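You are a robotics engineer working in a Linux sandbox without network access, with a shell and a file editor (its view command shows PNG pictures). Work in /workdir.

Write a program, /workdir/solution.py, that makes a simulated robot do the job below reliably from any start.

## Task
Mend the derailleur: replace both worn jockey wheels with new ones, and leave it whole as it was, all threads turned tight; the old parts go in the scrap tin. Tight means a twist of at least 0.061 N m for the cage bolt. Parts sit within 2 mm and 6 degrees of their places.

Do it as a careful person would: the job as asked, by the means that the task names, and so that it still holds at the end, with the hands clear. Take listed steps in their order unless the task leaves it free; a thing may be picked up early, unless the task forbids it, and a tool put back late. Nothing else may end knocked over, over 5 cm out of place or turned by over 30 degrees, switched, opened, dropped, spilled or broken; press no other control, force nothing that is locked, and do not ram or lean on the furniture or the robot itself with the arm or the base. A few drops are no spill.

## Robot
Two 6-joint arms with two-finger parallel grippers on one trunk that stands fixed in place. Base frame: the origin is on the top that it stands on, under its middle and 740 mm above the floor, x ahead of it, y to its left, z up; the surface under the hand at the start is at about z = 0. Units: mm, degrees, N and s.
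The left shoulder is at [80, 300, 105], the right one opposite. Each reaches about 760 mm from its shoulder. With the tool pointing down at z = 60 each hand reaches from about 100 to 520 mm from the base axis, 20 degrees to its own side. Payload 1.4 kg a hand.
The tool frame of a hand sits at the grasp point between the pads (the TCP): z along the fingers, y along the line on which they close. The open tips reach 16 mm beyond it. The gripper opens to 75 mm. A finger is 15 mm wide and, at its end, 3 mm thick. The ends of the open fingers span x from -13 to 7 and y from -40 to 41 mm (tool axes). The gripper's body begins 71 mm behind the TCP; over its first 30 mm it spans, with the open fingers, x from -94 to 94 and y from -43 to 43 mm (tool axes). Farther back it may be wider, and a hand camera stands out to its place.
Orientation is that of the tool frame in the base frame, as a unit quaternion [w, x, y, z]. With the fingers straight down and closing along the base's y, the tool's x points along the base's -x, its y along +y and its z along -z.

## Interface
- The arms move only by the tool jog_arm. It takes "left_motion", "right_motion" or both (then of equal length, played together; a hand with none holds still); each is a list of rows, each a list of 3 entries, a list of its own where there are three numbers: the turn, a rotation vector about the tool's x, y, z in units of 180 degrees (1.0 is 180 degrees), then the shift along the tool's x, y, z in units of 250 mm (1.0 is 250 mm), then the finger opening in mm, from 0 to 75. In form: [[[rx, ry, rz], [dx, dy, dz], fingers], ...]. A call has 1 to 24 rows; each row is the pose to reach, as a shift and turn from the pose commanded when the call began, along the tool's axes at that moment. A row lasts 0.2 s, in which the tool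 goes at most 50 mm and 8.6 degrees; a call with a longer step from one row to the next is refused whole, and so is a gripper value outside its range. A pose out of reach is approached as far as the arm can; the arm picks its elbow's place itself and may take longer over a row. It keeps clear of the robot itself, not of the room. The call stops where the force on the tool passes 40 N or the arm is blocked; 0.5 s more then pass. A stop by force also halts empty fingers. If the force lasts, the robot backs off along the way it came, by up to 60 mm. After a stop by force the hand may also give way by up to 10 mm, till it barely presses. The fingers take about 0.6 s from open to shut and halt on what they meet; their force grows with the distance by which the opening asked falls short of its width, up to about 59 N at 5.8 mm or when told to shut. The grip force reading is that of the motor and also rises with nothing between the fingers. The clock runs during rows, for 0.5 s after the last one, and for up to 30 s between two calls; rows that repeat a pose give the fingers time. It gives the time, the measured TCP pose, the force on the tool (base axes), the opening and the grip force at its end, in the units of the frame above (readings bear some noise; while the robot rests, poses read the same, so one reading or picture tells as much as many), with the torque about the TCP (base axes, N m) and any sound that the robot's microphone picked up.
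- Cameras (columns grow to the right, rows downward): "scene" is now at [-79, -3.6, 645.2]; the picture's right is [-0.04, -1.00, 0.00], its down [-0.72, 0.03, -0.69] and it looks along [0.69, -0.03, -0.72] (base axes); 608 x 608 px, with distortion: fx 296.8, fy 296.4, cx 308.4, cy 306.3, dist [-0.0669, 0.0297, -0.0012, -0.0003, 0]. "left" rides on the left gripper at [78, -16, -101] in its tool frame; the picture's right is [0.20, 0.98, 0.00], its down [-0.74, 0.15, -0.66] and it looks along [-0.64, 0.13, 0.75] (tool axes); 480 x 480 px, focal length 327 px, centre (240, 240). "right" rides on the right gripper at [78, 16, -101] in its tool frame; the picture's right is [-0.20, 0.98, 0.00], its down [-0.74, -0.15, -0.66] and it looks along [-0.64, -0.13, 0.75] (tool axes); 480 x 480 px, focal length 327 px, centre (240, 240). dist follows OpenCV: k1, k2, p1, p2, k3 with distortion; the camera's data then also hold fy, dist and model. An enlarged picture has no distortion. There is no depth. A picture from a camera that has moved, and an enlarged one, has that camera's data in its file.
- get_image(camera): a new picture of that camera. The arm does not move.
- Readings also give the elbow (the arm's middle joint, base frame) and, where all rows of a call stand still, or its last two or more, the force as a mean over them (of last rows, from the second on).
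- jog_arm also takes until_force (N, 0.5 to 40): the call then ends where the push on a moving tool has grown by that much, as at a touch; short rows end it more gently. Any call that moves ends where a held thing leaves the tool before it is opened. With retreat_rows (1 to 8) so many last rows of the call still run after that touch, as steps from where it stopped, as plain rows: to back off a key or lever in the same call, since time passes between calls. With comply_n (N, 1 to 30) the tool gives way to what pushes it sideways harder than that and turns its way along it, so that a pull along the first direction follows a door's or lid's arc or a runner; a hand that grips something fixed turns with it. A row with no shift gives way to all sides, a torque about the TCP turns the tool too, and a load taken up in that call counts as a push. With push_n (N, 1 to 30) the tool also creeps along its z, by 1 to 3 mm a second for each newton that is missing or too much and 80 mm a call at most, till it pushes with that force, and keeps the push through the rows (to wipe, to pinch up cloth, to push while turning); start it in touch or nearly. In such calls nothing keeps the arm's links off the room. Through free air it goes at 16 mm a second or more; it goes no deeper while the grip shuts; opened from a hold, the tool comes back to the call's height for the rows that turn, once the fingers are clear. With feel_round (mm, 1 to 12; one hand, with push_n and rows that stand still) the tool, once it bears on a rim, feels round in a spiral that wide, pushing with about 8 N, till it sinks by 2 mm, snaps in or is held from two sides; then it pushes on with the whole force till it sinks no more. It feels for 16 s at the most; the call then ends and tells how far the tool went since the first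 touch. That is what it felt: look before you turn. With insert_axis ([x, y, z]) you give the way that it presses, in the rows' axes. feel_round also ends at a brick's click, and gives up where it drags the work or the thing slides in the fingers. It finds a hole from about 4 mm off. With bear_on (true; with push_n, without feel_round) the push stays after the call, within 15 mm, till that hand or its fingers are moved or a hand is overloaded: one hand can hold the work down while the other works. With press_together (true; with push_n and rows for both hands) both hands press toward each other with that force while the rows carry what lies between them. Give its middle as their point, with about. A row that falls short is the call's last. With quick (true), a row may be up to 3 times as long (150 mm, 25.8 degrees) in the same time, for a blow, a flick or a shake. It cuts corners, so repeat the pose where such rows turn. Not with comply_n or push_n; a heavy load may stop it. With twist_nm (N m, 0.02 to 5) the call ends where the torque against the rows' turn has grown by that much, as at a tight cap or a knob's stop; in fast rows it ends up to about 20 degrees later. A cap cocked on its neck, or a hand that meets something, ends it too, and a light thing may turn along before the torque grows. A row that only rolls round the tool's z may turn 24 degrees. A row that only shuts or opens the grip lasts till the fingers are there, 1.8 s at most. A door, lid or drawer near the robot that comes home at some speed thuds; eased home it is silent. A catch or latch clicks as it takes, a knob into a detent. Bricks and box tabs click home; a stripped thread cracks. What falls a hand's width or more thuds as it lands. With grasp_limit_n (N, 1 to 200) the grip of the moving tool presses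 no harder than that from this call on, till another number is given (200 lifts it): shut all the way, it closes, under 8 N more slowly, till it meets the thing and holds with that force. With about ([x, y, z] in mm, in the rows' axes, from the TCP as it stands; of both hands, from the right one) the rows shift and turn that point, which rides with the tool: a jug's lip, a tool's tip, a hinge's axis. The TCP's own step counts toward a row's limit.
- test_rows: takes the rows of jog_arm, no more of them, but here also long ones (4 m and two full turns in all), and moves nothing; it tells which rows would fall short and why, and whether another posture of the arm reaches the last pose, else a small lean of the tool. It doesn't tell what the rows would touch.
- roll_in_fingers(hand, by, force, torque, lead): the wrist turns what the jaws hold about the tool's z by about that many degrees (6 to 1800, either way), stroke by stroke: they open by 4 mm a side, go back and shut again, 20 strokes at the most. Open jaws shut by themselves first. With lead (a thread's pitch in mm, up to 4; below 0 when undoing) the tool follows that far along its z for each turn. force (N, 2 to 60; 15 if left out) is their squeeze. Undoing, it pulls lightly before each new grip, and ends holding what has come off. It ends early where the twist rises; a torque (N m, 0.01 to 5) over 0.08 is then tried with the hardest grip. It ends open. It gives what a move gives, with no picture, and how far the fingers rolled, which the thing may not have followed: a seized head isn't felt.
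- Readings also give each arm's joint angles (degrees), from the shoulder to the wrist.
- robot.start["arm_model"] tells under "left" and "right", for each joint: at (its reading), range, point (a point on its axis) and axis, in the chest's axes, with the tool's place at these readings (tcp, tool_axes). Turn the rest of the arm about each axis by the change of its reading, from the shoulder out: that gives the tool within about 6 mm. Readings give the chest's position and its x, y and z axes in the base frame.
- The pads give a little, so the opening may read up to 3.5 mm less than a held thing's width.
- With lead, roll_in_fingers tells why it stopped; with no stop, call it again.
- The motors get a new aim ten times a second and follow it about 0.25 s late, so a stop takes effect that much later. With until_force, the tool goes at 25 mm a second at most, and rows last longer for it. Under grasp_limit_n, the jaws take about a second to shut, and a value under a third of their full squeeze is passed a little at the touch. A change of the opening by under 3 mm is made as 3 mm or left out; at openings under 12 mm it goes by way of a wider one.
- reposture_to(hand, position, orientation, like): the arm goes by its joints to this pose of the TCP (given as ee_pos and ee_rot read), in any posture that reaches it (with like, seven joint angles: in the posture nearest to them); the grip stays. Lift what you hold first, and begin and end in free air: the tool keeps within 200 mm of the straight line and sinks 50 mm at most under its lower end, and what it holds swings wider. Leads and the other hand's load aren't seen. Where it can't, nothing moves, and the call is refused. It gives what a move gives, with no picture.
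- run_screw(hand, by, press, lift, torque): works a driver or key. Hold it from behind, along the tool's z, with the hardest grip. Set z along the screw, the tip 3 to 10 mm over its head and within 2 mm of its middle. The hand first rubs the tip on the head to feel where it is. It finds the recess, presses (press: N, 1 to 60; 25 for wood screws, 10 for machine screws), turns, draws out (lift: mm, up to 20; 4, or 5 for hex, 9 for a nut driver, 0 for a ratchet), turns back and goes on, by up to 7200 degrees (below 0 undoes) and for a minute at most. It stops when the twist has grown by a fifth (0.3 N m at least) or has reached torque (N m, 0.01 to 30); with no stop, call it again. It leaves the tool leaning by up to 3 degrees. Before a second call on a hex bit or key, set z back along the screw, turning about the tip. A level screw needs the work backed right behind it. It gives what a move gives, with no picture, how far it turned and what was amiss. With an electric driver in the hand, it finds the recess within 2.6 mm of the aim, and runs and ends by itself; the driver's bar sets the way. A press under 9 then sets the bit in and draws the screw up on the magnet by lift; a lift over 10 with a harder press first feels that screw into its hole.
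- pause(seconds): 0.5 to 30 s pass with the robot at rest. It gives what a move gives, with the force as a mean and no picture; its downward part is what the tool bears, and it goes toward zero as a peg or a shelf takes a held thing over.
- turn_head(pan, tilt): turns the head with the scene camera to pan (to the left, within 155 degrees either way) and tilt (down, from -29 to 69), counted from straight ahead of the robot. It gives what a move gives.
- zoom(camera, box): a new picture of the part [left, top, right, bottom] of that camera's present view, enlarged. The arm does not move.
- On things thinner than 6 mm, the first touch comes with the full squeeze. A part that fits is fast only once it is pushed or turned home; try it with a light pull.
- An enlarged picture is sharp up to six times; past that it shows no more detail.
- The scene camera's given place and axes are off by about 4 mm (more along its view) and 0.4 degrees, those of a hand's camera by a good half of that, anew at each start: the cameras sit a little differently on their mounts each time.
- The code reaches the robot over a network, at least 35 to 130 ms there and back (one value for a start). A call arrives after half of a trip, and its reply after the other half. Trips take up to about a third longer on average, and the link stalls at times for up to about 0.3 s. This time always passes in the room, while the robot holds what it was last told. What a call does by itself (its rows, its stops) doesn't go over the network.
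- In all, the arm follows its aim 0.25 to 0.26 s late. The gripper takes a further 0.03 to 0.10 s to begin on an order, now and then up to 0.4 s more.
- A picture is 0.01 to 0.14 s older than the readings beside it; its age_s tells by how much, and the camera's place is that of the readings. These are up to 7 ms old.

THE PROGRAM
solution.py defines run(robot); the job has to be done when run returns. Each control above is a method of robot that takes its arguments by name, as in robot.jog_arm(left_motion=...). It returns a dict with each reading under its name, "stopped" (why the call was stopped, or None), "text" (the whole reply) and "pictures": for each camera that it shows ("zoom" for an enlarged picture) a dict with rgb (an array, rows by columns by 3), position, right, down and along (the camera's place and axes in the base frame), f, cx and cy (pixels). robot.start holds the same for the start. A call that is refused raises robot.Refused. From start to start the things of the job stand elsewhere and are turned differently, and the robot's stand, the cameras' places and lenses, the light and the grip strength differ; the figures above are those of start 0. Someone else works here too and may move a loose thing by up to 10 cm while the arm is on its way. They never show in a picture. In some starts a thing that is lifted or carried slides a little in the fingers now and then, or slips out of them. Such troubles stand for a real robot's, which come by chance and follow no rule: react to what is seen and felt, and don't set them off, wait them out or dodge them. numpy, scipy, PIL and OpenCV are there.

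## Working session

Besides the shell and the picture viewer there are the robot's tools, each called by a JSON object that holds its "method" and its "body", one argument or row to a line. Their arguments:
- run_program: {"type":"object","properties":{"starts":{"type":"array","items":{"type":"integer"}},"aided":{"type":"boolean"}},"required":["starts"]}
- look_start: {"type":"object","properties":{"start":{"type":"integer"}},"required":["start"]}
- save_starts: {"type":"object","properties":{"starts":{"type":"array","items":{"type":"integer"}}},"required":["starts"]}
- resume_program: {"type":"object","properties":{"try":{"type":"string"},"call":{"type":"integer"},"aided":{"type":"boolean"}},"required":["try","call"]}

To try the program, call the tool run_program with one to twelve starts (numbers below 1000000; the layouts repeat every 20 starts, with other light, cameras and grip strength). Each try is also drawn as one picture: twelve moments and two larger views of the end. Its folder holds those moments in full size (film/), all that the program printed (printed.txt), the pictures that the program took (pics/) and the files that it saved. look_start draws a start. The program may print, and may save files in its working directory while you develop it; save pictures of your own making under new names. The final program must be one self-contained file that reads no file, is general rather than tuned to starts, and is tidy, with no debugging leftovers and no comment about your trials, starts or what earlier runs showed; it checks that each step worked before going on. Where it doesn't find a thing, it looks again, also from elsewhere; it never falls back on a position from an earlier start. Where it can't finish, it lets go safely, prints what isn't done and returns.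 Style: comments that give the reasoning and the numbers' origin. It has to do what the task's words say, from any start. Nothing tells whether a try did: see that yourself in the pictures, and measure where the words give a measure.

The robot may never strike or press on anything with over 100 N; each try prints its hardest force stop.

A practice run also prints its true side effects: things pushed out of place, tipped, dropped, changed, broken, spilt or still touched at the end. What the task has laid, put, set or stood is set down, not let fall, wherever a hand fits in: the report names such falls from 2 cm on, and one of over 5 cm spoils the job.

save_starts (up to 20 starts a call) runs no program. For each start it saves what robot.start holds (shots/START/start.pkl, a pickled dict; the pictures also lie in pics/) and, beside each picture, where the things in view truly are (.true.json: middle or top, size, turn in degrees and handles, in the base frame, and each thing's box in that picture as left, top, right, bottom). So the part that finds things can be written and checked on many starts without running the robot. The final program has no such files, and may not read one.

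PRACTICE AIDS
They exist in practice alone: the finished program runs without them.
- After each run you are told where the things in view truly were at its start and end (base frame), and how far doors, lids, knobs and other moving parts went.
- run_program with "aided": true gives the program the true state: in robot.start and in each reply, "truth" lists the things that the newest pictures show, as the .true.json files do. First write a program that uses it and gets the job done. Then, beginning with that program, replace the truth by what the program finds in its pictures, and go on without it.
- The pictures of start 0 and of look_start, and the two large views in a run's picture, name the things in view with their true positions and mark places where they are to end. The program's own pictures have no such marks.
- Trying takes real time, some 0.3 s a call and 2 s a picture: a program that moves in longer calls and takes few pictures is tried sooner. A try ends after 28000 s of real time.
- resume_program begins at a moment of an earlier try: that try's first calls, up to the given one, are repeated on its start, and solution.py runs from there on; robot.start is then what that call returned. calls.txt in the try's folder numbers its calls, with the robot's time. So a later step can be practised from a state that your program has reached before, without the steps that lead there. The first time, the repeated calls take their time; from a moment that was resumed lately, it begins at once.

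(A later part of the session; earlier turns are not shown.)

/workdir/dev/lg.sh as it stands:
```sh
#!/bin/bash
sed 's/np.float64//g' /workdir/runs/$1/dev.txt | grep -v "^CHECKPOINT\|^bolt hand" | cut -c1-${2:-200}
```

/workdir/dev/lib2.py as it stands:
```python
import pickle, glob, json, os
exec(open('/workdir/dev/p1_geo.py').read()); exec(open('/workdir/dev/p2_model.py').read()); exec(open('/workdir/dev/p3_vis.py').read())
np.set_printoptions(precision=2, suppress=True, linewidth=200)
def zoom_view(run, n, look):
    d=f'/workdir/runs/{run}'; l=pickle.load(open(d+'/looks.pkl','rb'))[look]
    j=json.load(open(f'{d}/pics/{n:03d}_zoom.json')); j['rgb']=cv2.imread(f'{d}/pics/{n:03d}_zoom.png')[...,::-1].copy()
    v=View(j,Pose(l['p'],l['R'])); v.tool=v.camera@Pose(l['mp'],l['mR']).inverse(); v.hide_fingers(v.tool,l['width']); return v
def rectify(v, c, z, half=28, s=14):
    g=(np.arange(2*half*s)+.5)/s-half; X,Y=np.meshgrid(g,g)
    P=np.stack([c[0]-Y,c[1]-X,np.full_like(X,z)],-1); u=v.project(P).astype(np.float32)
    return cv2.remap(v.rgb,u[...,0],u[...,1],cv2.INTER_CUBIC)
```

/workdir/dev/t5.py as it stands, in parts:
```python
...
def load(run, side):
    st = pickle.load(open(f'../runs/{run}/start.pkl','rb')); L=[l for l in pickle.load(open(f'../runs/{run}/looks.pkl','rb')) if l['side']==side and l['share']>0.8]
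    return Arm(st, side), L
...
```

```bash
cd /workdir; dev/lg.sh 029_start12 170 | head -330
```

```text
STEP 0 finding the board [0, 0]
mount right 79 0.86 [1.41 0.51 0.22]
mount left 80 0.87 [ 1.28 -0.46  2.13]
  fit 0 board 591 0.75 [ 333.2  -110.09    8.46] yaw 0.1 tilt 1.2 moved [0. 0. 0.] [0. 0. 0.]
  fit 1 board 591 0.75 [ 332.63 -110.1     9.46] yaw -0.1 tilt 1.2 moved [0. 0. 0.] [0. 0. 0.]
  fit 2 tin 75 0.54 [  20.29 -224.44    9.  ] yaw 89.9 tilt 0.0 moved [0. 0. 0.] [0. 0. 0.]
TROUBLE the scrap tin is not to be seen [4, 7.2]
mount right 79 0.86 [0. 0. 0.]
mount left 80 0.87 [0. 0. 0.]
  fit 3 board 586 0.76 [ 332.55 -110.18    9.52] yaw -0.1 tilt 1.2 moved [0. 0. 0.] [0. 0. 0.]
  fit 4 board 590 0.76 [ 332.54 -110.15    9.62] yaw -0.1 tilt 1.2 moved [0. 0. 0.] [0. 0. 0.]
  fit 5 tin 68 0.49 [  20.52 -224.3     9.  ] yaw 90.8 tilt 0.0 moved [0. 0. 0.] [0. 0. 0.]
TROUBLE the scrap tin is not to be seen [8, 12.1]
mount right 79 0.86 [0. 0. 0.]
mount left 80 0.87 [0. 0. 0.]
  fit 6 board 577 0.74 [ 332.65 -110.13    9.45] yaw -0.1 tilt 1.2 moved [0. 0. 0.] [0. 0. 0.]
  fit 7 board 600 0.76 [ 332.63 -110.09    9.44] yaw -0.1 tilt 1.2 moved [0. 0. 0.] [0. 0. 0.]
  fit 8 tin 102 0.74 [  49.28 -211.45    9.02] yaw 0.5 tilt 0.0 moved [0. 0. 0.] [0. 0. 0.]
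STEP 1 making room at the holder [22, 41.9]
STEP 2 easing the right cage bolt [22, 41.9]
  fit 9 hole 0 53 0.83 [-39.88  -0.16  58.  ] yaw 0.0 tilt 0.0 moved [ 0.12 -0.16  0.  ] [-0. -0.  0.]
stroke 0 0 r t 62.6 tip [-39.69 -39.68  59.94] yaw 122.1 tilt 1.0 w 6.6 grip 53.8 F [ 1.6  0.6 -0.3] T [0.04, -0.07, 0.01]  
  fit 10 hole 0 36 0.92 [-40.6    0.35  58.  ] yaw 0.0 tilt 0.0 moved [-0.6   0.35  0.  ] [-0. -0.  0.]
stroke 0 180 r t 72.5 tip [-40.55 -38.47  60.55] yaw 122.1 tilt 0.6 w 6.6 grip 54.0 F [3.9 0.4 1.1] T [-0.03, 0.12, -0.04]  
stroke 0 360 r t 80.5 tip [-40.06 -38.94  60.95] yaw 122.1 tilt 0.9 w 6.6 grip 53.8 F [2.5 0.3 0.5] T [-0.01, 0.05, -0.04]  
stroke 0 540 r t 88.6 tip [-40.88 -38.16  61.87] yaw 122.2 tilt 0.6 w 6.0 grip 54.3 F [3.1 2.  1.5] T [-0.05, 0.04, -0.04]  
stroke 0 720 r t 96.7 tip [-40.77 -38.01  61.81] yaw 122.2 tilt 0.4 w 6.6 grip 54.0 F [2.6 1.8 1.7] T [0.0, 0.01, -0.02]  
  fit 11 hole 0 38 0.88 [-40.61   0.44  58.  ] yaw 0.0 tilt 0.0 moved [-0.61  0.44  0.  ] [-0. -0.  0.]
stroke 0 900 r t 105.3 tip [-40.06 -38.73  62.22] yaw 122.1 tilt 0.9 w 6.6 grip 53.6 F [3.6 1.  0.6] T [0.04, 0.11, -0.04]  
stroke 0 1080 r t 113.4 tip [-39.61 -39.35  62.5 ] yaw 122.3 tilt 1.0 w 6.6 grip 54.3 F [2.3 1.5 0.9] T [-0.09, 0.09, -0.04]  
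STEP 3 taking out the left cage bolt [50, 116.7]
  fit 12 hole 1 37 0.93 [-39.91   0.25  58.  ] yaw 0.0 tilt 0.0 moved [0.09 0.25 0.  ] [ 0. -0.  0.]
stroke 1 0 r t 135.9 tip [-41.79  35.79  60.23] yaw 132.8 tilt 0.3 w 6.9 grip 53.5 F [2.2 1.3 0.1] T [0.03, 0.02, -0.02]  
  fit 13 hole 1 24 0.89 [-39.81   0.22  58.  ] yaw -0.0 tilt 0.0 moved [ 0.19  0.22 -0.  ] [ 0.  0. -0.]
stroke 1 180 r t 147.3 tip [-39.93  34.67  60.9 ] yaw 133.1 tilt 0.4 w 6.9 grip 53.5 F [2.  2.4 0.2] T [-0.04, 0.03, -0.01]  
stroke 1 360 r t 156.8 tip [-39.41  33.98  60.74] yaw 133.0 tilt 0.4 w 6.9 grip 54.2 F [ 1.6  2.1 -0.1] T [0.01, -0.07, -0.05]  
stroke 1 540 r t 166.5 tip [-39.1   33.39  61.83] yaw 132.6 tilt 0.6 w 6.9 grip 53.6 F [ 2.9 -0.4  0.4] T [-0.01, 0.1, -0.07]  
stroke 1 720 r t 176.0 tip [-39.7   33.72  61.32] yaw 132.7 tilt 0.4 w 6.9 grip 54.3 F [3.2 1.4 0.7] T [-0.02, 0.07, -0.08]  
  fit 14 hole 1 24 0.89 [-40.3    0.49  58.  ] yaw 0.0 tilt 0.0 moved [-0.3   0.49 -0.  ] [-0.  0.  0.]
stroke 1 900 r t 184.6 tip [-40.01  33.96  61.28] yaw 132.5 tilt 0.7 w 6.9 grip 53.9 F [ 2.3  2.2 -0.1] T [-0.04, -0.07, -0.03]  
stroke 1 1080 r t 194.1 tip [-39.99  33.8   62.86] yaw 132.8 tilt 0.4 w 6.9 grip 54.3 F [4.2 3.7 1.8] T [-0.03, 0.05, -0.05]  
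stroke 1 1260 r t 202.3 tip [-40.24  33.74  62.21] yaw 132.8 tilt 0.5 w 6.9 grip 54.4 F [1.9 1.1 1. ] T [-0.01, -0.03, -0.09]  
stroke 1 1440 r t 210.2 tip [-40.    34.11  62.84] yaw 132.7 tilt 0.6 w 6.9 grip 53.8 F [3.1 1.6 0.2] T [0.04, 0.04, -0.04]  
  fit 15 hole 1 25 0.96 [-40.09   0.57  58.  ] yaw 0.0 tilt 0.0 moved [-0.09  0.57 -0.  ] [-0.  0.  0.]
stroke 1 1620 r t 218.6 tip [-39.61  33.79  62.16] yaw 132.9 tilt 0.5 w 6.9 grip 54.4 F [3.5 1.5 0.2] T [0.02, 0.12, -0.02]  
stroke 1 1800 r t 228.2 tip [-39.08  33.29  63.55] yaw 132.7 tilt 0.4 w 6.9 grip 53.7 F [2.4 1.1 1.5] T [0.01, 0.0, -0.06]  
stroke 1 1980 r t 237.7 tip [-39.68  33.51  63.76] yaw 132.8 tilt 0.6 w 6.9 grip 54.2 F [2.5 0.7 1.2] T [-0.02, 0.03, -0.04]  
stroke 1 2160 r t 247.2 tip [-39.61  33.86  63.83] yaw 132.8 tilt 0.5 w 6.9 grip 54.0 F [2.9 1.6 0.7] T [0.01, 0.04, 0.0]  
  fit 16 hole 1 23 0.96 [-39.76   0.59  58.  ] yaw -0.0 tilt 0.0 moved [0.24 0.59 0.  ] [ 0. -0. -0.]
stroke 1 2340 r t 258.7 tip [-39.17  33.47  63.75] yaw 132.8 tilt 0.7 w 6.9 grip 54.1 F [2.3 1.3 0.1] T [0.02, 0.0, -0.04]  
holds left cage bolt [-1.31  0.   24.49] r t 258.7 tip [-39.61  35.05  64.4 ] yaw 133.0 tilt 0.6 w 6.9 grip 54.1 F [2.3 1.3 0.1] T [0.02, 0.0, -0.04]  
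  fit 17 hole 1 29 0.72 [-40.47   0.6   58.  ] yaw -0.0 tilt 0.0 moved [-0.47  0.6   0.  ] [-0.  0. -0.]
  fit 18 hole 1 37 0.8 [-40.41   0.69  58.  ] yaw 0.0 tilt 0.0 moved [-0.41  0.69  0.  ] [0. 0. 0.]
lift test 0.1
choose left cage bolt [0.64] right [ -95. -101.   19.] (None, (25.226041462822423))
  fit 19 tin from hand 79 0.94 [  43.35 -214.85    8.7 ] yaw 0.2 tilt 0.1 moved [-5.93 -3.4  -0.3 ] [ 0.01  0.09 -0.34]
  fit 20 held left cage bolt 20 1.0 [ -95.16 -101.75   37.9 ] yaw -108.0 tilt 0.1 moved [ 0.17 -0.18  0.16] [ 0.  0. -0.]
  look 16 right t 282.3 fit 116 0.66 tip [-97.16 -99.49  38.96] surprise [-1.12  1.48 -0.08] yaw 25.7 tilt 0.8 chi 23
   hop left cage bolt [0. 0.] [-1.88 -0.68 -2.47] F 1 t 287
  home left cage bolt [-1.58 -0.42  5.84]
   hop left cage bolt [0. 0.] [-1.01 -0.04 -2.22] F 2 t 295
  home left cage bolt [-0.23 -0.4   5.87]
   hop left cage bolt [0. 0.] [-0.16 -0.56 -2.02] F 2 t 305
  home left cage bolt [-0.96  1.27  5.8 ]
  fit 21 held left cage bolt 20 1.0 [ -95.65 -101.26   39.  ] yaw -108.1 tilt 0.3 moved [-0.76 -0.2  -0.11] [-0. -0. -0.]
   hop left cage bolt [0.7 0. ] [ 0.66  0.   -0.78] F 2 t 321
   hop left cage bolt [0.22 0.67] [ 0.63  0.31 -0.82] F 4 t 328
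   hop left cage bolt [-0.57  0.41] [-0.39 -1.41 -3.93] F 1 t 336
  home left cage bolt [ 0.15 -0.88  0.34]
DONE left cage bolt [ -94.85 -101.88   19.  ] t 341.3 calls 166 [([240.0, -207.0, 26.0], 165.0, 0), ([294.0, -140.0, 60.0], 91.0, 0)]
STEP 4 taking out the right cage bolt [166, 341.3]
  fit 22 hole 0 57 0.95 [-40.36   0.36  58.  ] yaw -0.0 tilt 0.0 moved [-0.36  0.36  0.  ] [ 0. -0. -0.]
stroke 0 1260 r t 364.1 tip [-41.43 -35.27  62.4 ] yaw 122.4 tilt 0.3 w 6.6 grip 53.7 F [ 1.5  1.6 -0.1] T [0.04, -0.03, -0.06]  
  fit 23 hole 0 38 0.84 [-39.7   -0.29  58.  ] yaw 0.0 tilt 0.0 moved [ 0.3  -0.29  0.  ] [-0. -0.  0.]
stroke 0 1440 r t 372.7 tip [-39.69 -37.78  63.54] yaw 122.1 tilt 0.4 w 6.6 grip 54.1 F [3.  0.2 1.6] T [-0.01, 0.1, -0.07]  
stroke 0 1620 r t 380.8 tip [-39.75 -37.91  63.1 ] yaw 122.2 tilt 0.3 w 6.6 grip 54.2 F [2.2 2.5 0.7] T [-0.03, -0.06, -0.07]  
stroke 0 1800 r t 388.9 tip [-39.76 -38.12  63.37] yaw 122.1 tilt 0.5 w 6.9 grip 53.9 F [3.4 1.6 0.7] T [-0.02, 0.07, -0.05]  
stroke 0 1980 r t 397.0 tip [-40.14 -37.2   63.67] yaw 122.5 tilt 0.2 w 6.6 grip 54.4 F [1.8 0.5 0.7] T [0.07, -0.05, -0.02]  
  fit 24 hole 0 31 0.94 [-39.86   0.21  58.  ] yaw -0.0 tilt 0.0 moved [0.14 0.21 0.  ] [-0. -0. -0.]
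stroke 0 2160 r t 405.5 tip [-40.09 -37.02  63.37] yaw 122.2 tilt 0.3 w 6.9 grip 53.9 F [2.1 1.1 0.5] T [0.0, 0.06, 0.0]  
stroke 0 2340 r t 413.4 tip [-39.87 -36.93  63.38] yaw 122.4 tilt 0.3 w 6.9 grip 54.1 F [1.1 1.2 0.2] T [0.01, -0.02, -0.07]  
holds right cage bolt [ 1.12  0.   23.57] r t 413.4 tip [-40.71 -35.06  63.46] yaw 122.8 tilt 0.4 w 6.9 grip 54.1 F [1.1 1.2 0.2] T [0.01, -0.02, -0.07]  
  fit 25 hole 0 42 0.82 [-39.91  -0.07  58.  ] yaw -0.0 tilt 0.0 moved [ 0.09 -0.07 -0.  ] [ 0.  0. -0.]
  fit 26 hole 0 46 0.96 [-40.38   0.52  58.  ] yaw -0.0 tilt 0.0 moved [-0.38  0.52  0.  ] [-0. -0. -0.]
lift test 0.8
choose right cage bolt [0.64] right [ -95. -129.   19.] (None, (17.706334541206246))
  fit 27 tin from hand 66 0.78 [  42.59 -212.18    8.94] yaw 0.3 tilt 0.0 moved [-0.76  2.68 -0.06] [0.03 0.03 0.09]
  fit 28 held right cage bolt 20 1.0 [ -93.62 -128.74   38.79] yaw -105.2 tilt 0.3 moved [1.34 0.3  0.17] [ 0.  0. -0.]
   hop right cage bolt [0. 0.] [-0.22 -0.05 -1.05] F 4 t 438
   hop right cage bolt [0. 0.] [-0.25 -0.21 -1.01] F 4 t 441
   hop right cage bolt [0. 0.] [-0.6  -0.31 -1.08] F 3 t 448
  fit 29 held right cage bolt 20 1.0 [ -95.07 -127.91   38.89] yaw -105.1 tilt 0.5 moved [0.05 0.02 0.02] [-0.  0. -0.]
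   hop right cage bolt [0.7 0. ] [-0.43 -0.69 -4.43] F -0 t 460
  home right cage bolt [-0.21  0.05 -0.26]
DONE right cage bolt [ -95.21 -128.95   19.  ] t 465.7 calls 233 [([240.0, -206.0, 26.0], 165.0, 0), ([239.0, -233.0, 26.0], 157.0, 0)]
STEP 5 taking off the cage plate [233, 465.7]
choose cage plate [  inf  1.36 96.49   inf] right [ -84. -215.   24.] (90.0, 90.0)
choose cage plate [  inf  1.36 96.49   inf] right [ -84. -215.   24.] (90.0, 90.0)
  fit 30 cage plate 138 0.64 [-40.04   0.97  58.04] yaw -0.5 tilt 0.6 moved [-0.04  0.97  0.04] [ 0.54 -0.18 -0.51]
  fit 31 cage plate 87 0.75 [-39.75   0.89  58.08] yaw -0.4 tilt 0.6 moved [ 0.29 -0.08  0.04] [0.08 0.06 0.09]
holds cage plate [-1.26  0.1  10.52] r t 484.5 tip [-39.66  -0.39  53.6 ] yaw 89.1 tilt 0.2 w 15.0 grip 33.7 F [2.7 1.  0.2] T [0.01, 0.05, 0.0]  
  fit 32 tin from hand 60 0.95 [  44.47 -216.73    8.96] yaw -0.1 tilt 0.0 moved [ 1.88 -4.55 -0.04] [-0.01  0.01 -0.37]
  fit 33 held cage plate 89 0.76 [ -84.78 -213.59   47.  ] yaw -0.4 tilt 0.6 moved [ 0.1   0.29 -0.58] [0.35 0.07 0.05]
  fit 34 cage plate 126 0.62 [ -85.13 -214.69   23.97] yaw -0.8 tilt 0.8 moved [-0.64  0.39 -0.03] [-0.74  0.34 -0.68]
DONE cage plate [ -85.13 -214.69   23.97] t 503.3 calls 259 [([250.0, -320.0, 22.0], -90.0, 0)]
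STEP 6 scrapping the right worn wheel [259, 503.3]
choose right worn wheel [ 0.6   0.86 94.88 95.06] right [  18.47 -216.69   17.  ] ((82.41208257134758), (-5.527551952423863))
choose right worn wheel [ 0.6   0.86 94.88 95.06] right [  18.47 -216.69   17.  ] ((82.41208257134758), (-5.527551952423863))
holds right worn wheel [-0.46  0.03 11.64] r t 524.1 tip [-39.88 -36.25  46.64] yaw 82.4 tilt 0.2 w 46.8 grip 32.1 F [-0.2 -0.6  1.1] T [0.0, 0.0, 0.01]  
  fit 35 tin from hand 52 0.56 [  44.96 -215.91    8.84] yaw -0.5 tilt 0.0 moved [ 0.49  0.81 -0.16] [ 0.01 -0.01 -0.42]
  fit 36 held right worn wheel 57 0.29 [  16.81 -218.34   46.26] yaw -92.3 tilt 2.1 moved [-0.41 -0.25  0.25] [ 0.06 -2.23 -4.13]
  look 41 right t 545.1 fit 30 0.86 tip [  16.65 -213.67   30.33] surprise [-0.14  2.62 -0.43] yaw -5.0 tilt 0.1 chi 21
  fit 37 right worn wheel 107 0.49 [  17.08 -213.06   17.08] yaw -92.7 tilt 1.6 moved [-1.38  3.2   0.08] [ 0.83 -1.39 -5.  ]
DONE right worn wheel [  17.08 -213.06   17.08] t 545.1 calls 280 [([295.0, -68.0, 50.0], -91.0, 0), ([353.0, -317.0, 17.0], -177.0, 0)]
STEP 7 scrapping the left worn wheel [280, 545.1]
choose left worn wheel [ 0.6  91.12] right [  70.47 -216.76   17.  ] ((53.127110318412235), (-4.7209100482043596))
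choose left worn wheel [ 0.6  91.12] right [  70.47 -216.76   17.  ] ((53.127110318412235), (-4.7209100482043596))
holds left worn wheel [ 0.12  1.15 11.58] r t 565.1 tip [-38.76  35.99  46.58] yaw 52.9 tilt 0.2 w 47.1 grip 32.0 F [1.2 0.8 0.7] T [-0.03, 0.07, 0.04]  
  fit 38 tin from hand 45 0.59 [  44.18 -215.      8.7 ] yaw -0.8 tilt 0.0 moved [-0.29  1.72 -0.3 ] [ 0.01  0.02 -0.76]
  fit 39 held left worn wheel 35 0.16 [  70.49 -216.77   47.28] yaw -58.3 tilt 2.2 moved [ 1.49 -2.05  0.22] [ 0.26  2.25 -0.97]
  fit 40 left worn wheel 123 0.55 [  69.75 -218.2    17.11] yaw -66.1 tilt 1.3 moved [-1.55 -2.33  0.11] [ 0.65 -1.14 -8.62]
DONE left worn wheel [  69.75 -218.2    17.11] t 585.7 calls 302 [([405.0, -323.0, 17.0], -150.0, 0), ([353.0, -317.0, 17.0], -177.0, 0)]
STEP 8 fitting the right new wheel [302, 585.7]
choose right new wheel [0.33 4.86] right [-39.86 -35.79  50.  ] ((57.828788241024654), (82.41208257134758))
  fit 41 post 0 88 1.0 [-39.18 -37.23  56.  ] yaw -0.0 tilt 0.0 moved [ 0.68 -1.44  0.  ] [ 0. -0. -0.]
choose right new wheel [0.33 5.69] right [-39.18 -37.23  50.  ] ((57.828788241024654), (82.09338633686144))
  fit 42 tin from hand 0 0.0 [  44.47 -216.73    9.  ] yaw -0.1 tilt 0.0 moved [0. 0. 0.] [0. 0. 0.]
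  fit 43 right new wheel 219 0.91 [-69.87 145.12  24.82] yaw -8.3 tilt 0.3 moved [ 0.13  0.12 -0.18] [ 0.19 -0.2  -8.26]
  fit 44 right new wheel 180 0.86 [-69.3  145.01  24.86] yaw -7.9 tilt 0.5 moved [ 0.57 -0.11  0.04] [ 0.12 -0.18  0.33]
holds right new wheel [-0.84 -0.11  9.96] r t 622.5 tip [-69.82 144.34  19.82] yaw 57.8 tilt 0.3 w 47.4 grip 32.3 F [-1.8 -1.5  0.2] T [0.02, 0.04, -0.01]  
  fit 45 held right new wheel 197 0.87 [-40.04 -37.28  65.45] yaw 16.6 tilt 0.2 moved [-0.03 -0.04  0.14] [-0.05  0.03  0.02]
   hop right new wheel [0. 0.] [-0.09 -0.36 -3.63] F -0 t 639
  home right new wheel [-0.18  0.37  1.62]
  fit 46 right new wheel 223 0.9 [-39.37 -37.01  50.09] yaw 16.2 tilt 0.2 moved [-0.   -0.16  0.09] [ 0.02 -0.17 -0.2 ]
DONE right new wheel [-39.37 -37.01  50.09] t 644.7 calls 341 [([296.0, -142.0, 50.0], -66.0, 0), ([265.0, 125.0, 25.0], -90.0, 0)]
STEP 9 fitting the left new wheel [341, 644.7]
choose left new wheel [0.4  0.33] right [-39.76  36.59  50.  ] ((13.385551367073703), (53.127110318412235))
  fit 47 post 1 87 0.99 [-39.47  34.85  56.  ] yaw 0.0 tilt 0.0 moved [ 0.28 -1.74  0.  ] [ 0. -0.  0.]
choose left new wheel [0.43 0.33] right [-39.47  34.85  50.  ] ((13.385551367073703), (52.871140356262146))
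  fit 48 tin from hand 0 0.0 [  44.47 -216.73    9.  ] yaw -0.1 tilt 0.0 moved [0. 0. 0.] [0. 0. 0.]
  fit 49 left new wheel 239 0.92 [-70.06 230.32  25.46] yaw -8.1 tilt 0.5 moved [-0.06  0.32  0.46] [ 0.13 -0.46 -8.1 ]
  fit 50 left new wheel 199 0.88 [-68.76 231.15  24.92] yaw -9.5 tilt 0.1 moved [ 1.3   0.83 -0.55] [ 0.02  0.46 -1.38]
holds left new wheel [-0.06  0.    9.75] r t 677.8 tip [-68.82 231.13  19.67] yaw 13.3 tilt 0.0 w 46.2 grip 32.0 F [2.2 5.  2.6] T [-0.07, -0.01, 0.0]  
  fit 51 held left new wheel 199 0.86 [-41.09  36.28  66.1 ] yaw 30.5 tilt 0.3 moved [ 0.27  0.22 -0.45] [ 0.11 -0.08  0.02]
   hop left new wheel [0. 0.] [-1.39 -0.86 -0.84] F 0 t 701
   hop left new wheel [0. 0.] [-0.61 -0.49 -2.59] F -0 t 709
  home left new wheel [-0.18  0.98 -0.05]
  fit 52 left new wheel 220 0.91 [-39.95  36.14  49.75] yaw 30.1 tilt 0.3 moved [-0.3   0.31 -0.25] [-0.01 -0.28 -0.12]
DONE left new wheel [-39.95  36.14  49.75] t 714.5 calls 388 [([295.0, -141.0, 50.0], -66.0, 0), ([295.0, -69.0, 50.0], -52.0, 0)]
STEP 10 putting the cage plate back [388, 714.5]
choose cage plate [  inf  1.36 96.5    inf] right [-39.33  -1.19  58.  ] (89.16745525318476, 90.23102919575797)
  fit 53 post 0 75 0.85 [-39.87 -36.7   56.  ] yaw 0.0 tilt 0.0 moved [-0.69  0.53 -0.  ] [-0.  0.  0.]
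  fit 54 post 1 88 1.0 [-39.55  35.5   56.  ] yaw 0.0 tilt 0.0 moved [-0.08  0.65  0.  ] [ 0. -0.  0.]
choose cage plate [  inf  1.36 96.31   inf] right [-39.71  -0.6   58.  ] (89.16745525318476, 89.75077365946129)
  fit 55 tin from hand 51 0.94 [  44.56 -217.69    9.01] yaw 0.1 tilt 0.0 moved [ 0.09 -0.96  0.01] [-0.    0.01  0.19]
  fit 56 cage plate 150 0.69 [ -84.97 -215.69   23.98] yaw -0.3 tilt 0.7 moved [ 0.17 -1.01  0.  ] [0.09 0.04 0.49]
  fit 57 cage plate 79 0.69 [ -84.95 -214.07   23.81] yaw 0.1 tilt 0.5 moved [ 0.02  1.62 -0.17] [0.54 0.12 0.46]
holds cage plate [-0.45  0.1  11.22] r t 739.5 tip [ -84.83 -214.52   20.03] yaw 89.8 tilt 0.4 w 15.0 grip 32.3 F [1.4 0.9 0. ] T [0.0, 0.0, 0.0]  
  look 66 right t 752.0 fit 157 0.86 tip [-39.01  -2.75  62.91] surprise [ 1.35 -2.33 -0.03] yaw 89.0 tilt 0.8 chi 21
  fit 58 held cage plate 80 0.69 [-39.14  -1.94  65.96] yaw -0.5 tilt 0.6 moved [ 0.03  0.37 -0.72] [0.65 0.12 0.18]
  look 67 right t 754.3 fit 169 0.84 tip [-41.43   1.49  60.33] surprise [-1.42  2.35  0.25] yaw 89.7 tilt 0.9 chi 22
   hop cage plate [0. 0.] [-0.07 -1.07  0.32] F 2 t 760
   hop cage plate [0. 0.] [-0.21 -0.91 -1.56] F 1 t 765
  home cage plate [-0.34  0.17  0.22]
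  fit 59 cage plate 151 0.74 [-39.63  -0.26  57.89] yaw -0.8 tilt 0.6 moved [ 0.42  0.18 -0.11] [ 0.43  0.48 -0.52]
DONE cage plate [-39.63  -0.26  57.89] t 769.7 calls 429 [([295.0, -105.0, 56.0], -91.0, 0)]
  fit 60 hole 0 80 0.87 [-39.87  -0.08  58.  ] yaw -0.8 tilt 0.0 moved [-0.24  0.18  0.  ] [ 0.  0. -0.]
  fit 61 hole 1 82 0.89 [-40.3   -0.26  58.  ] yaw -0.8 tilt 0.0 moved [-0.67  0.   -0.  ] [-0. -0.  0.]
  fit 62 hole 0 81 0.84 [-39.86  -0.44  58.  ] yaw -0.8 tilt 0.0 moved [-0.23 -0.18 -0.  ] [ 0. -0. -0.]
  fit 63 hole 1 82 0.9 [-40.12  -0.28  58.  ] yaw -0.8 tilt 0.0 moved [-0.49 -0.02  0.  ] [ 0. -0. -0.]
plate heights [-0.27 -0.08] [-40.39 -36.07 -39.78  35.74] [-40.38 -36.44 -39.61  35.72] [-39.87 -36.7  -39.55  35.5 ]
STEP 11 starting the right cage bolt [442, 790.7]
  fit 64 tin from hand 51 0.88 [  42.37 -212.77    8.9 ] yaw 0.1 tilt 0.0 moved [-2.11  3.95 -0.1 ] [0.01 0.02 0.18]
holds right cage bolt [ 1.76  0.   26.99] r t 806.7 tip [ -93.5  -128.81   31.01] yaw 17.3 tilt 0.4 w 6.0 grip 53.7 F [0.2 0.4 1.1] T [-0.01, 0.02, -0.02] stopped in row 
  fit 65 held right cage bolt 26 1.0 [ -97.81 -129.04   29.29] yaw -105.0 tilt 0.5 moved [-0.1   0.45 -0.23] [-0. -0.  0.]
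  fit 66 hole 0 62 0.86 [-39.5   -0.74  58.  ] yaw -0.8 tilt 0.0 moved [ 0.13 -0.49 -0.  ] [ 0. -0.  0.]
  fit 67 held right cage bolt 24 1.0 [-40.84 -35.43  71.45] yaw -0.2 tilt 0.3 moved [-0.31  1.67  0.44] [-0.  0.  0.]
   hop right cage bolt [0. 0.] [-0.3   0.09 -3.32] F 0 t 825
  home right cage bolt [ 0.61  0.39 -0.8 ]
stroke 0 2200 r t 830.0 tip [-39.43 -38.46  65.49] yaw -57.9 tilt 0.2 w 6.0 grip 53.9 F [1.9 2.3 3.2] T [-0.07, -0.02, 0.09]  stops so far: 1, the hardest at 40 N
  fit 68 hole 0 33 0.72 [-40.15  -0.45  58.  ] yaw -0.8 tilt 0.0 moved [-0.52 -0.19  0.  ] [0. 0. 0.]
stroke 0 2020 r t 839.8 tip [-39.27 -37.76  64.59] yaw -58.0 tilt 0.4 w 6.0 grip 53.5 F [ 1.2 -0.2  1.6] T [-0.04, -0.07, 0.03]  stops so far: 1, the hardest at 40 N
stroke 0 1840 r t 847.9 tip [-39.79 -37.6   63.04] yaw -57.6 tilt 0.3 w 6.6 grip 53.6 F [1.6 1.5 2. ] T [-0.15, 0.02, 0.03]  stops so far: 1, the hardest at 40 N
stroke 0 1660 r t 857.4 tip [-39.87 -37.68  63.  ] yaw -57.6 tilt 0.1 w 6.6 grip 54.3 F [1.9 0.8 2.3] T [-0.14, -0.01, 0.03]  stops so far: 1, the hardest at 40 N
stroke 0 1480 r t 865.6 tip [-39.83 -37.52  62.07] yaw -57.8 tilt 0.2 w 6.9 grip 54.0 F [ 2.6  1.7 -0.2] T [0.03, -0.02, 0.09]  stops so far: 1, the hardest at 40 N
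  fit 69 hole 0 14 0.44 [-40.02  -0.73  58.  ] yaw -0.8 tilt 0.0 moved [-0.39 -0.47 -0.  ] [ 0. -0. -0.]
stroke 0 1300 r t 875.5 tip [-39.96 -37.62  61.77] yaw -57.9 tilt 0.4 w 6.6 grip 53.5 F [ 0.5  1.1 -0.2] T [-0.07, 0.05, 0.1]  stops so far: 1, the hardest at 40 N
stroke 0 1120 r t 883.8 tip [-40.06 -37.38  61.54] yaw -58.0 tilt 0.1 w 6.6 grip 54.0 F [3.  2.6 2.1] T [-0.07, 0.08, 0.05]  stops so far: 1, the hardest at 40 N
STEP 12 starting the left cage bolt [486, 887.0]
  fit 70 tin from hand 49 0.88 [  39.43 -214.49    8.88] yaw 0.2 tilt 0.0 moved [-5.05  2.23 -0.12] [0.   0.01 0.32]
holds left cage bolt [ 0.48  0.   24.48] r t 903.5 tip [ -94.63 -101.31   28.48] yaw 24.6 tilt 0.2 w 6.6 grip 54.1 F [ 0.  -0.6  0.3] T [0.06, -0.02, 0.02]  stops so far:
  fit 71 held left cage bolt 22 1.0 [ -95.55 -100.06   31.65] yaw -108.1 tilt 0.1 moved [-0.1  -0.01 -0.01] [-0. -0. -0.]
  fit 72 hole 1 60 0.82 [-41.12  -0.14  58.  ] yaw -0.8 tilt 0.0 moved [-1.49  0.11 -0.  ] [-0. -0.  0.]
  fit 73 held left cage bolt 21 0.95 [-38.93  36.96  69.48] yaw -0.1 tilt 0.2 moved [0.   0.   0.01] [-0. -0. -0.]
   hop left cage bolt [0. 0.] [-0.18 -0.19  0.55] F 4 t 926
   hop left cage bolt [0. 0.] [ 0.17 -0.91  0.55] F 3 t 933
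   hop left cage bolt [0. 0.] [ 0.27 -1.49 -2.07] F -1 t 940
  home left cage bolt [ 0.26 -0.21  0.97]
stroke 1 2200 r t 946.3 tip [-38.25  33.44  65.73] yaw -47.2 tilt 0.3 w 6.6 grip 53.8 F [3.1 3.  3.1] T [-0.08, 0.02, -0.01]  stops so far: 1, the hardest at 40 N
  fit 74 hole 1 27 0.79 [-40.    -0.58  58.  ] yaw -0.8 tilt 0.0 moved [-0.37 -0.33  0.  ] [0. 0. 0.]
stroke 1 2020 r t 956.2 tip [-39.44  34.44  63.04] yaw -47.0 tilt 0.3 w 6.6 grip 54.3 F [1.4 2.3 0. ] T [0.03, 0.0, 0.0]  stops so far: 1, the hardest at 40 N
stroke 1 1840 r t 967.1 tip [-39.77  34.62  62.58] yaw -47.0 tilt 0.4 w 6.6 grip 53.8 F [-0.2 -0.6 -0.2] T [0.01, -0.02, 0.09]  stops so far: 1, the hardest at 40 N
stroke 1 1660 r t 975.0 tip [-40.15  35.28  61.67] yaw -46.9 tilt 0.4 w 6.6 grip 53.5 F [2.  1.  1.5] T [0.06, -0.04, 0.06]  stops so far: 1, the hardest at 40 N
stroke 1 1480 r t 983.0 tip [-40.29  35.42  61.85] yaw -46.3 tilt 0.6 w 6.6 grip 54.1 F [1.2 2.1 0.1] T [0.04, 0.0, 0.03]  stops so far: 1, the hardest at 40 N
  fit 75 hole 1 35 0.92 [-40.42  -0.6   58.  ] yaw -0.8 tilt 0.0 moved [-0.79 -0.35  0.  ] [0. 0. 0.]
stroke 1 1300 r t 994.2 tip [-40.07  35.17  62.43] yaw -47.0 tilt 0.3 w 6.6 grip 54.2 F [2.  2.4 1.8] T [-0.03, -0.02, 0.06]  stops so far: 1, the hardest at 40 N
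stroke 1 1120 r t 1006.6 tip [-39.82  34.98  61.11] yaw -46.8 tilt 0.1 w 6.6 grip 53.5 F [3.3 1.7 0.8] T [-0.06, -0.01, 0.03]  stops so far: 1, the hardest at 40 N
STEP 13 tightening the left cage bolt [549, 1009.9]
  fit 76 hole 1 43 0.8 [-40.24  -0.28  58.  ] yaw -0.8 tilt 0.0 moved [-0.61 -0.03  0.  ] [ 0.  0. -0.]
stroke 1 940 r t 1030.7 tip [-39.83  34.8   61.4 ] yaw -46.9 tilt 0.0 w 6.6 grip 53.6 F [1.8 2.1 0.9] T [-0.02, -0.05, 0.03]  stops so far: 1, the hardest at 40 N
  fit 77 hole 1 35 0.9 [-40.15  -0.68  58.  ] yaw -0.8 tilt 0.0 moved [-0.52 -0.43  0.  ] [ 0.  0. -0.]
stroke 1 760 r t 1040.6 tip [-40.39  35.    60.04] yaw -46.9 tilt 0.3 w 6.6 grip 54.2 F [2.  2.8 0.6] T [-0.07, -0.03, 0.02]  stops so far: 1, the hardest at 40 N
stroke 1 580 r t 1053.0 tip [-41.1   35.49  60.73] yaw -46.9 tilt 0.4 w 6.6 grip 54.1 F [1.6 1.9 1.2] T [0.02, -0.01, 0.06]  stops so far: 1, the hardest at 40 N
stroke 1 400 r t 1062.5 tip [-40.14  35.35  60.1 ] yaw -46.9 tilt 0.6 w 6.6 grip 54.0 F [3.1 2.1 0.7] T [0.01, 0.0, 0.03]  stops so far: 1, the hardest at 40 N
stroke 1 220 r t 1073.5 tip [-40.24  35.2   59.4 ] yaw -46.8 tilt 0.2 w 6.6 grip 54.6 F [ 1.4  3.4 -0.2] T [-0.07, -0.02, 0.04]  stops so far: 1, the hardest at 40 N
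  fit 78 hole 1 32 0.84 [-40.45   0.27  58.  ] yaw -0.8 tilt 0.0 moved [-0.81  0.53  0.  ] [0. 0. 0.]
stroke 1 40 r t 1082.0 tip [-40.    35.8   59.52] yaw -46.5 tilt 0.4 w 6.6 grip 53.8 F [1.4 2.1 0.9] T [-0.06, 0.0, 0.07]  stops so far: 1, the hardest at 40 N
stroke 1 -140 r t 1091.4 tip [-40.27  36.1   60.12] yaw -46.7 tilt 0.3 w 6.9 grip 53.8 F [2.  2.7 1.8] T [-0.08, 0.01, 0.07]  stops so far: 1, the hardest at 40 N
stroke 1 -320 r t 1101.0 tip [-39.92  36.58  59.76] yaw -46.9 tilt 0.4 w 6.9 grip 54.1 F [2.8 2.4 0.8] T [0.02, 0.04, 0.12]  stops so far: 1, the hardest at 40 N
stroke 1 -500 r t 1109.1 tip [-39.74  36.48  59.71] yaw -46.7 tilt 0.2 w 7.2 grip 54.0 F [2.2 2.6 1.7] T [-0.09, -0.01, 0.11]  stops so far: 1, the hardest at 40 N
tight [-0.01  0.    0.09  0.06  0.03  0.06  0.03  0.03  0.02  0.06] [0.03 0.04 0.07 0.07 0.12 0.11]
DONE left cage bolt [-39.93  36.27  50.  ] t 1112.3 calls 590 [([296.0, -68.0, 57.0], 78.0, 0), ([294.0, -140.0, 59.0], 90.0, 0)]
STEP 14 tightening the right cage bolt [590, 1112.3]
  fit 79 hole 0 29 0.83 [-40.66   1.03  58.  ] yaw -0.8 tilt 0.0 moved [-1.03  1.29 -0.  ] [ 0. -0. -0.]
stroke 0 940 r t 1134.5 tip [-38.78 -38.93  61.27] yaw -57.7 tilt 1.0 w 6.6 grip 53.9 F [2.5 0.2 1.8] T [-0.09, 0.02, 0.08]  stops so far: 1, the hardest at 40 N
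  look 92 right t 1138.8 fit 249 0.84 tip [-42.91 -33.96  60.26] surprise [-1.25  2.03  0.28] yaw 122.7 tilt 0.2 chi 20
  fit 80 hole 0 25 0.83 [-40.54   0.93  58.  ] yaw -0.8 tilt 0.0 moved [-0.91  1.19 -0.  ] [ 0. -0. -0.]
stroke 0 760 r t 1144.5 tip [-40.04 -36.24  60.66] yaw -57.8 tilt 0.2 w 6.6 grip 54.0 F [1.3 1.7 1.6] T [-0.07, 0.01, 0.06]  stops so far: 1, the hardest at 40 N
stroke 0 580 r t 1154.0 tip [-39.23 -37.5   60.06] yaw -57.9 tilt 0.5 w 6.6 grip 53.7 F [ 0.3  0.5 -0.3] T [0.01, -0.06, 0.04]  stops so far: 1, the hardest at 40 N
stroke 0 400 r t 1162.1 tip [-39.64 -37.64  60.38] yaw -57.9 tilt 0.5 w 6.6 grip 54.0 F [2.1 1.9 1.8] T [-0.14, 0.06, 0.02]  stops so far: 1, the hardest at 40 N
stroke 0 220 r t 1171.7 tip [-40.58 -36.31  59.4 ] yaw -57.2 tilt 0.2 w 6.6 grip 54.1 F [3.8 2.  0.4] T [0.03, -0.02, 0.11]  stops so far: 1, the hardest at 40 N
  fit 81 hole 0 18 0.72 [-40.6    0.12  58.  ] yaw -0.8 tilt 0.0 moved [-0.97  0.38 -0.  ] [ 0. -0. -0.]
stroke 0 40 r t 1181.4 tip [-40.66 -36.13  59.82] yaw -57.2 tilt 0.3 w 6.9 grip 54.1 F [ 2.1  1.4 -0.4] T [-0.06, 0.02, 0.1]  stops so far: 1, the hardest at 40 N
stroke 0 -140 r t 1189.3 tip [-40.92 -35.15  59.44] yaw -57.4 tilt 0.5 w 6.9 grip 54.4 F [2.8 2.4 1.2] T [0.01, 0.01, 0.11]  stops so far: 1, the hardest at 40 N
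stroke 0 -320 r t 1198.6 tip [-41.07 -34.91  60.42] yaw -57.0 tilt 0.4 w 6.9 grip 54.0 F [2.  1.6 0.5] T [-0.06, -0.01, 0.07]  stops so far: 1, the hardest at 40 N
stroke 0 -500 r t 1206.7 tip [-41.17 -35.11  59.53] yaw -56.7 tilt 0.4 w 7.2 grip 54.1 F [1.9 1.4 0.9] T [-0.06, -0.05, 0.14]  stops so far: 1, the hardest at 40 N
  fit 82 hole 0 19 0.79 [-40.45   0.7   58.  ] yaw -0.8 tilt 0.0 moved [-0.82  0.95  0.  ] [-0. -0. -0.]
stroke 0 -680 r t 1215.2 tip [-40.76 -35.26  61.07] yaw -56.6 tilt 0.3 w 6.9 grip 53.6 F [3.  2.3 1.3] T [-0.05, -0.1, 0.15]  stops so far: 1, the hardest at 40 N
tight [0.09 0.03 0.03 0.03 0.09 0.1  0.05 0.08 0.06 0.04] [0.02 0.11 0.1  0.11 0.07 0.14 0.15]
DONE right cage bolt [-40.97 -35.3   50.  ] t 1218.5 calls 631 [([295.0, -68.0, 57.0], 79.0, 0), ([294.0, -140.0, 57.0], -124.0, 0)]
```

```bash
cd /workdir; ls runs | tail -20; ls runs/029_start12 | head -30; ls runs/029_start12/film; cat dev/lib3.py
```

```text
015_start0
016_start0
017_start0
018_start0
019_start0
020_start0
021_start0
022_start0
022_start1
022_start2
023_start0
024_start0
025_start0
026_start0
027_start0
028_start0
029_start0
029_start12
029_start14
029_start6
calls.txt
ck_0.pkl
ck_1.pkl
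ck_10.pkl
ck_11.pkl
ck_12.pkl
ck_13.pkl
ck_14.pkl
ck_2.pkl
ck_3.pkl
ck_4.pkl
ck_5.pkl
ck_6.pkl
ck_7.pkl
ck_8.pkl
ck_9.pkl
dev.txt
film
film.png
fit000.jpg
fit001.jpg
fit002.jpg
fit003.jpg
fit004.jpg
fit005.jpg
fit006.jpg
fit007.jpg
fit008.jpg
fit009.jpg
fit010.jpg
00_0s.png
01_51s.png
02_93s.png
03_140s.png
04_202s.png
05_285s.png
06_437s.png
07_606s.png
08_789s.png
09_927s.png
10_1086s.png
11_1226s.png
exec(open('/workdir/dev/lib2.py').read())
exec(open('/workdir/dev/p4_hand.py').read())
def shot(s):
    st=pickle.load(open(f'/workdir/shots/{s}/start.pkl','rb')); p=dict(st['pictures']['scene']); j=json.load(open(f'/workdir/shots/{s}/pics/000_scene.json'))
    K=np.array([[p['f'],0,p['cx']-.5],[0,j.get('fy',p['f']),p['cy']-.5],[0,0,1]]); K2=K.copy(); K2[1,1]=p['f']
    p['rgb']=cv2.undistort(p['rgb'],K,np.array(j['dist']),None,K2)
    T=json.load(open(f'/workdir/shots/{s}/pics/000_scene.true.json'))['things']
    return p,T
def fit_view(run, n):
    f=pickle.load(open(f'/workdir/runs/{run}/fits.pkl','rb'))[n]
    rgb=cv2.imdecode(f['rgb'],-1)
    v=View(dict(rgb=rgb,f=f['f'],cx=f['centre'][0]+.5,cy=f['centre'][1]+.5),Pose(f['cp'],f['cR']),f['ratio'])
    v.hidden=np.unpackbits(f['hidden'])[:v.hidden.size].reshape(v.hidden.shape)>0
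    return v,Pose(f['p'],f['R']),(Pose(f['gp'],f['gR']) if f['gp'] is not None else None)
def draw(view, fits, name):
    im = cv2.resize(view.rgb, None, fx=2, fy=2, interpolation=cv2.INTER_CUBIC)
    for fit in fits:
        if hasattr(fit, 'pixels'):
            for u, g in zip(fit.pixels, fit.agree):
                cv2.circle(im, tuple(int(v) for v in np.round((u * 2 + .5) * 16)), 22, (0, 255, 0) if g else (255, 0, 255), -1, cv2.LINE_AA, 4)
    cv2.imwrite(name, im[..., ::-1])
def look_views(run):
    d=f'/workdir/runs/{run}'; L=pickle.load(open(d+'/looks.pkl','rb')); st=pickle.load(open('/workdir/shots/0/start.pkl','rb'))
    fs=sorted(f for f in glob.glob(d+'/pics/*.png') if f.endswith(('_left.png','_right.png')))
    J=[json.load(open(f[:-4]+'.json')) for f in fs]; out=[]
    for l in L:
        if 'rgb' in l: rgb=cv2.imdecode(l['rgb'],-1)
        else:
            c=(Arm(st,l['side']).forward(l['q'])[0]@nominal_mount(l['side'])).p
            k=int(np.argmin([norm(c-j['position']) for j in J])); rgb=cv2.imread(fs[k])[...,::-1].copy()
        v=View(dict(rgb=rgb,f=l['f'],cx=l['centre'][0]+.5,cy=l['centre'][1]+.5),Pose(l['p'],l['R']))
        v.tool=v.camera@Pose(l['mp'],l['mR']).inverse(); v.hide_fingers(v.tool,l['width']); v.l=l; out.append(v)
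    return out
```

```bash
cd /workdir/runs/029_start12; ls | grep -v "^fit\|^ck_\|^look"; cat printed.txt | tail; tail -12 calls.txt | cut -c1-250; ls pics | tail -5
```

```text
calls.txt
dev.txt
film
film.png
pics
printed.txt
sends.pkl
solution.py
Both jockey wheels are replaced and both bolts are tight.
622 1198.6 s jog_arm
623 1202.9 s jog_arm
624 1206.7 s jog_arm
625 1211.0 s jog_arm
626 1211.1 s get_image
627 1211.3 s zoom
628 1215.2 s jog_arm
629 1216.5 s jog_arm
630 1218.5 s jog_arm
631 1218.6 s get_image
632 1220.4 s jog_arm
633 1225.7 s jog_arm
683_right.png
684_zoom.json
684_zoom.png
688_right.json
688_right.png
```

View /workdir/runs/029_start12/film.png

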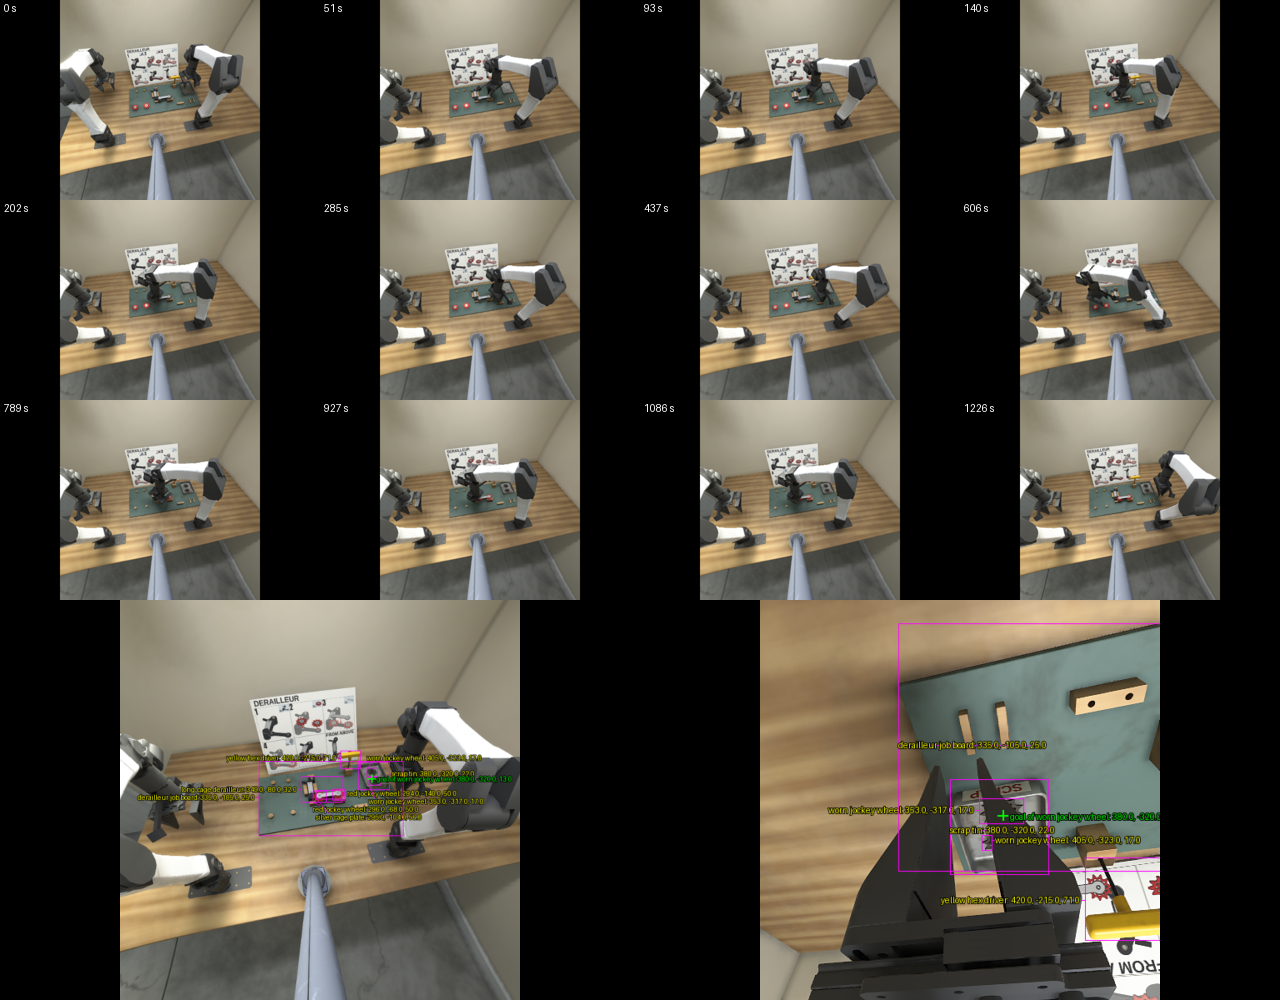

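```bash
cd /workdir; ls pics | head -50; grep -l "twist_nm\|roll_in_fingers" dev/e*.py; cat dev/e18.py | head -60
```

```text
a.jpg
a.png
all.png
f0.png
f1.png
f2.png
f3.png
f4.png
f5.png
f6.png
f7.png
f8.png
m.png
t1.jpg
t10.jpg
t14.jpg
t15.jpg
t16.jpg
t17.jpg
t18.jpg
t19.jpg
t2.jpg
t20.jpg
t23.jpg
t26.jpg
t29.jpg
t39.jpg
t46.jpg
t47.jpg
t6.jpg
t9.jpg
dev/e5b.py
def run(robot):
    robot = Counted(robot); D = []
    try:
        job = Job(robot); B = job.bench; B.survey(); H = job.hands[0]
        H.travel(tips_at((-60, -60), 90, 40)); c0 = H.command; q0 = H.command_q(); r0 = H.reading
        def log(tag):
            D.append((tag, H.q.copy(), H.command_q(), H.reading.p, H.command.p))
            say(tag, 'cmd', H.command.p - c0.p, 'read', H.reading.p - r0.p, 'q-c', H.q - H.command_q())
        for k in range(24):
            c = H.arm.forward(q0 + np.eye(6)[SWING] * (0.7 if k % 2 else -0.7))[0]; H.send([c, c, c, c0]); log('swing')
        for k in range(12):
            c = c0.shifted(x=0.02 * (k % 2)); H.send([c] * 2); log('tiny')
        for k in range(12):
            c = c0.shifted(z=1.0 * (k % 2)); H.send([c] * 2); log('z1')
        for x in [*np.arange(0, 6, .5), *np.arange(6, -4, -.5)]:
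            H.send([c0.shifted(y=x)] * 2); log('stair')
    finally: pickle.dump(D, open('D.pkl', 'wb'))
```

```bash
cd /workdir; for r in runs/0{03,04,05,06,07,08,09,10,11,12}_start*; do echo "== $r"; grep -n "roll_in\|run_screw" $r/calls.txt | wc -l; done; cat shots/0/pics/000_scene.true.json | python3 -c "
import json,sys
for t in json.load(sys.stdin)['things']: print(t)"
```

```text
== runs/003_start0
0
== runs/004_start0
0
== runs/005_start0
0
== runs/006_start1
0
== runs/006_start2
0
== runs/006_start3
0
== runs/006_start4
0
== runs/007_start0
4
== runs/008_start0
0
== runs/009_start1
0
== runs/009_start13
0
== runs/009_start6
0
== runs/010_start0
0
== runs/010_start6
0
== runs/011_start0
0
== runs/012_start0
0
{'name': 'red jockey wheel', 'centre': [265.0, 90.0, 25.0], 'size': [48.0, 48.0, 8.0], 'yaw': -90.0, 'tilt': 0, 'foot_top_z': [21.0, 29.0], 'box': [253, 379, 275, 399]}
{'name': 'red jockey wheel', 'centre': [265.0, 175.0, 25.0], 'size': [48.0, 48.0, 8.0], 'yaw': -90.0, 'tilt': 0, 'foot_top_z': [21.0, 29.0], 'box': [217, 380, 238, 401]}
{'name': 'silver cage plate', 'centre': [295.0, -55.0, 56.0], 'size': [96.0, 24.0, 4.0], 'yaw': -90.0, 'tilt': 0, 'foot_top_z': [54.0, 58.0], 'box': [305, 362, 347, 373]}
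{'name': 'worn jockey wheel', 'centre': [295.0, -19.0, 50.0], 'size': [48.0, 48.0, 8.0], 'yaw': -90.0, 'tilt': 0, 'foot_top_z': [46.0, 54.0], 'box': [300, 362, 321, 379]}
{'name': 'worn jockey wheel', 'centre': [295.0, -91.0, 50.0], 'size': [48.0, 48.0, 8.0], 'yaw': -90.0, 'tilt': 0, 'foot_top_z': [46.0, 54.0], 'box': [334, 360, 352, 378]}
{'name': 'scrap tin', 'top': [380.0, -270.0, 13.0], 'size': [94.0, 119.0], 'yaw': -90.0}
{'name': 'scrap tin', 'centre': [380.0, -270.0, 22.0], 'size': [100.0, 125.0, 26.0], 'yaw': -90.0, 'tilt': 0, 'foot_top_z': [9.0, 35.0], 'box': [380, 322, 431, 366]}
{'name': 'yellow hex driver', 'centre': [420.0, -165.0, 71.0], 'size': [78.0, 17.0, 124.0], 'yaw': -90.0, 'tilt': 0, 'foot_top_z': [9.0, 133.0], 'box': [351, 302, 384, 328]}
{'name': 'derailleur job board', 'centre': [335.0, -55.0, 25.0], 'size': [560.0, 270.0, 49.0], 'yaw': -90.0, 'tilt': 0, 'foot_top_z': [0.0, 49.0], 'box': [201, 320, 453, 423]}
{'name': 'long-cage derailleur', 'centre': [349.0, -30.0, 32.0], 'size': [149.0, 135.0, 47.0], 'yaw': -90.0, 'tilt': 0, 'foot_top_z': [9.0, 56.0], 'box': [285, 334, 347, 376]}
{'name': 'derailleur leaflet', 'centre': [594.0, -30.0, 133.0], 'size': [420.0, 193.0, 265.0], 'yaw': -91.0, 'tilt': 0, 'foot_top_z': [0.0, 265.0], 'box': [228, 209, 387, 321]}
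```

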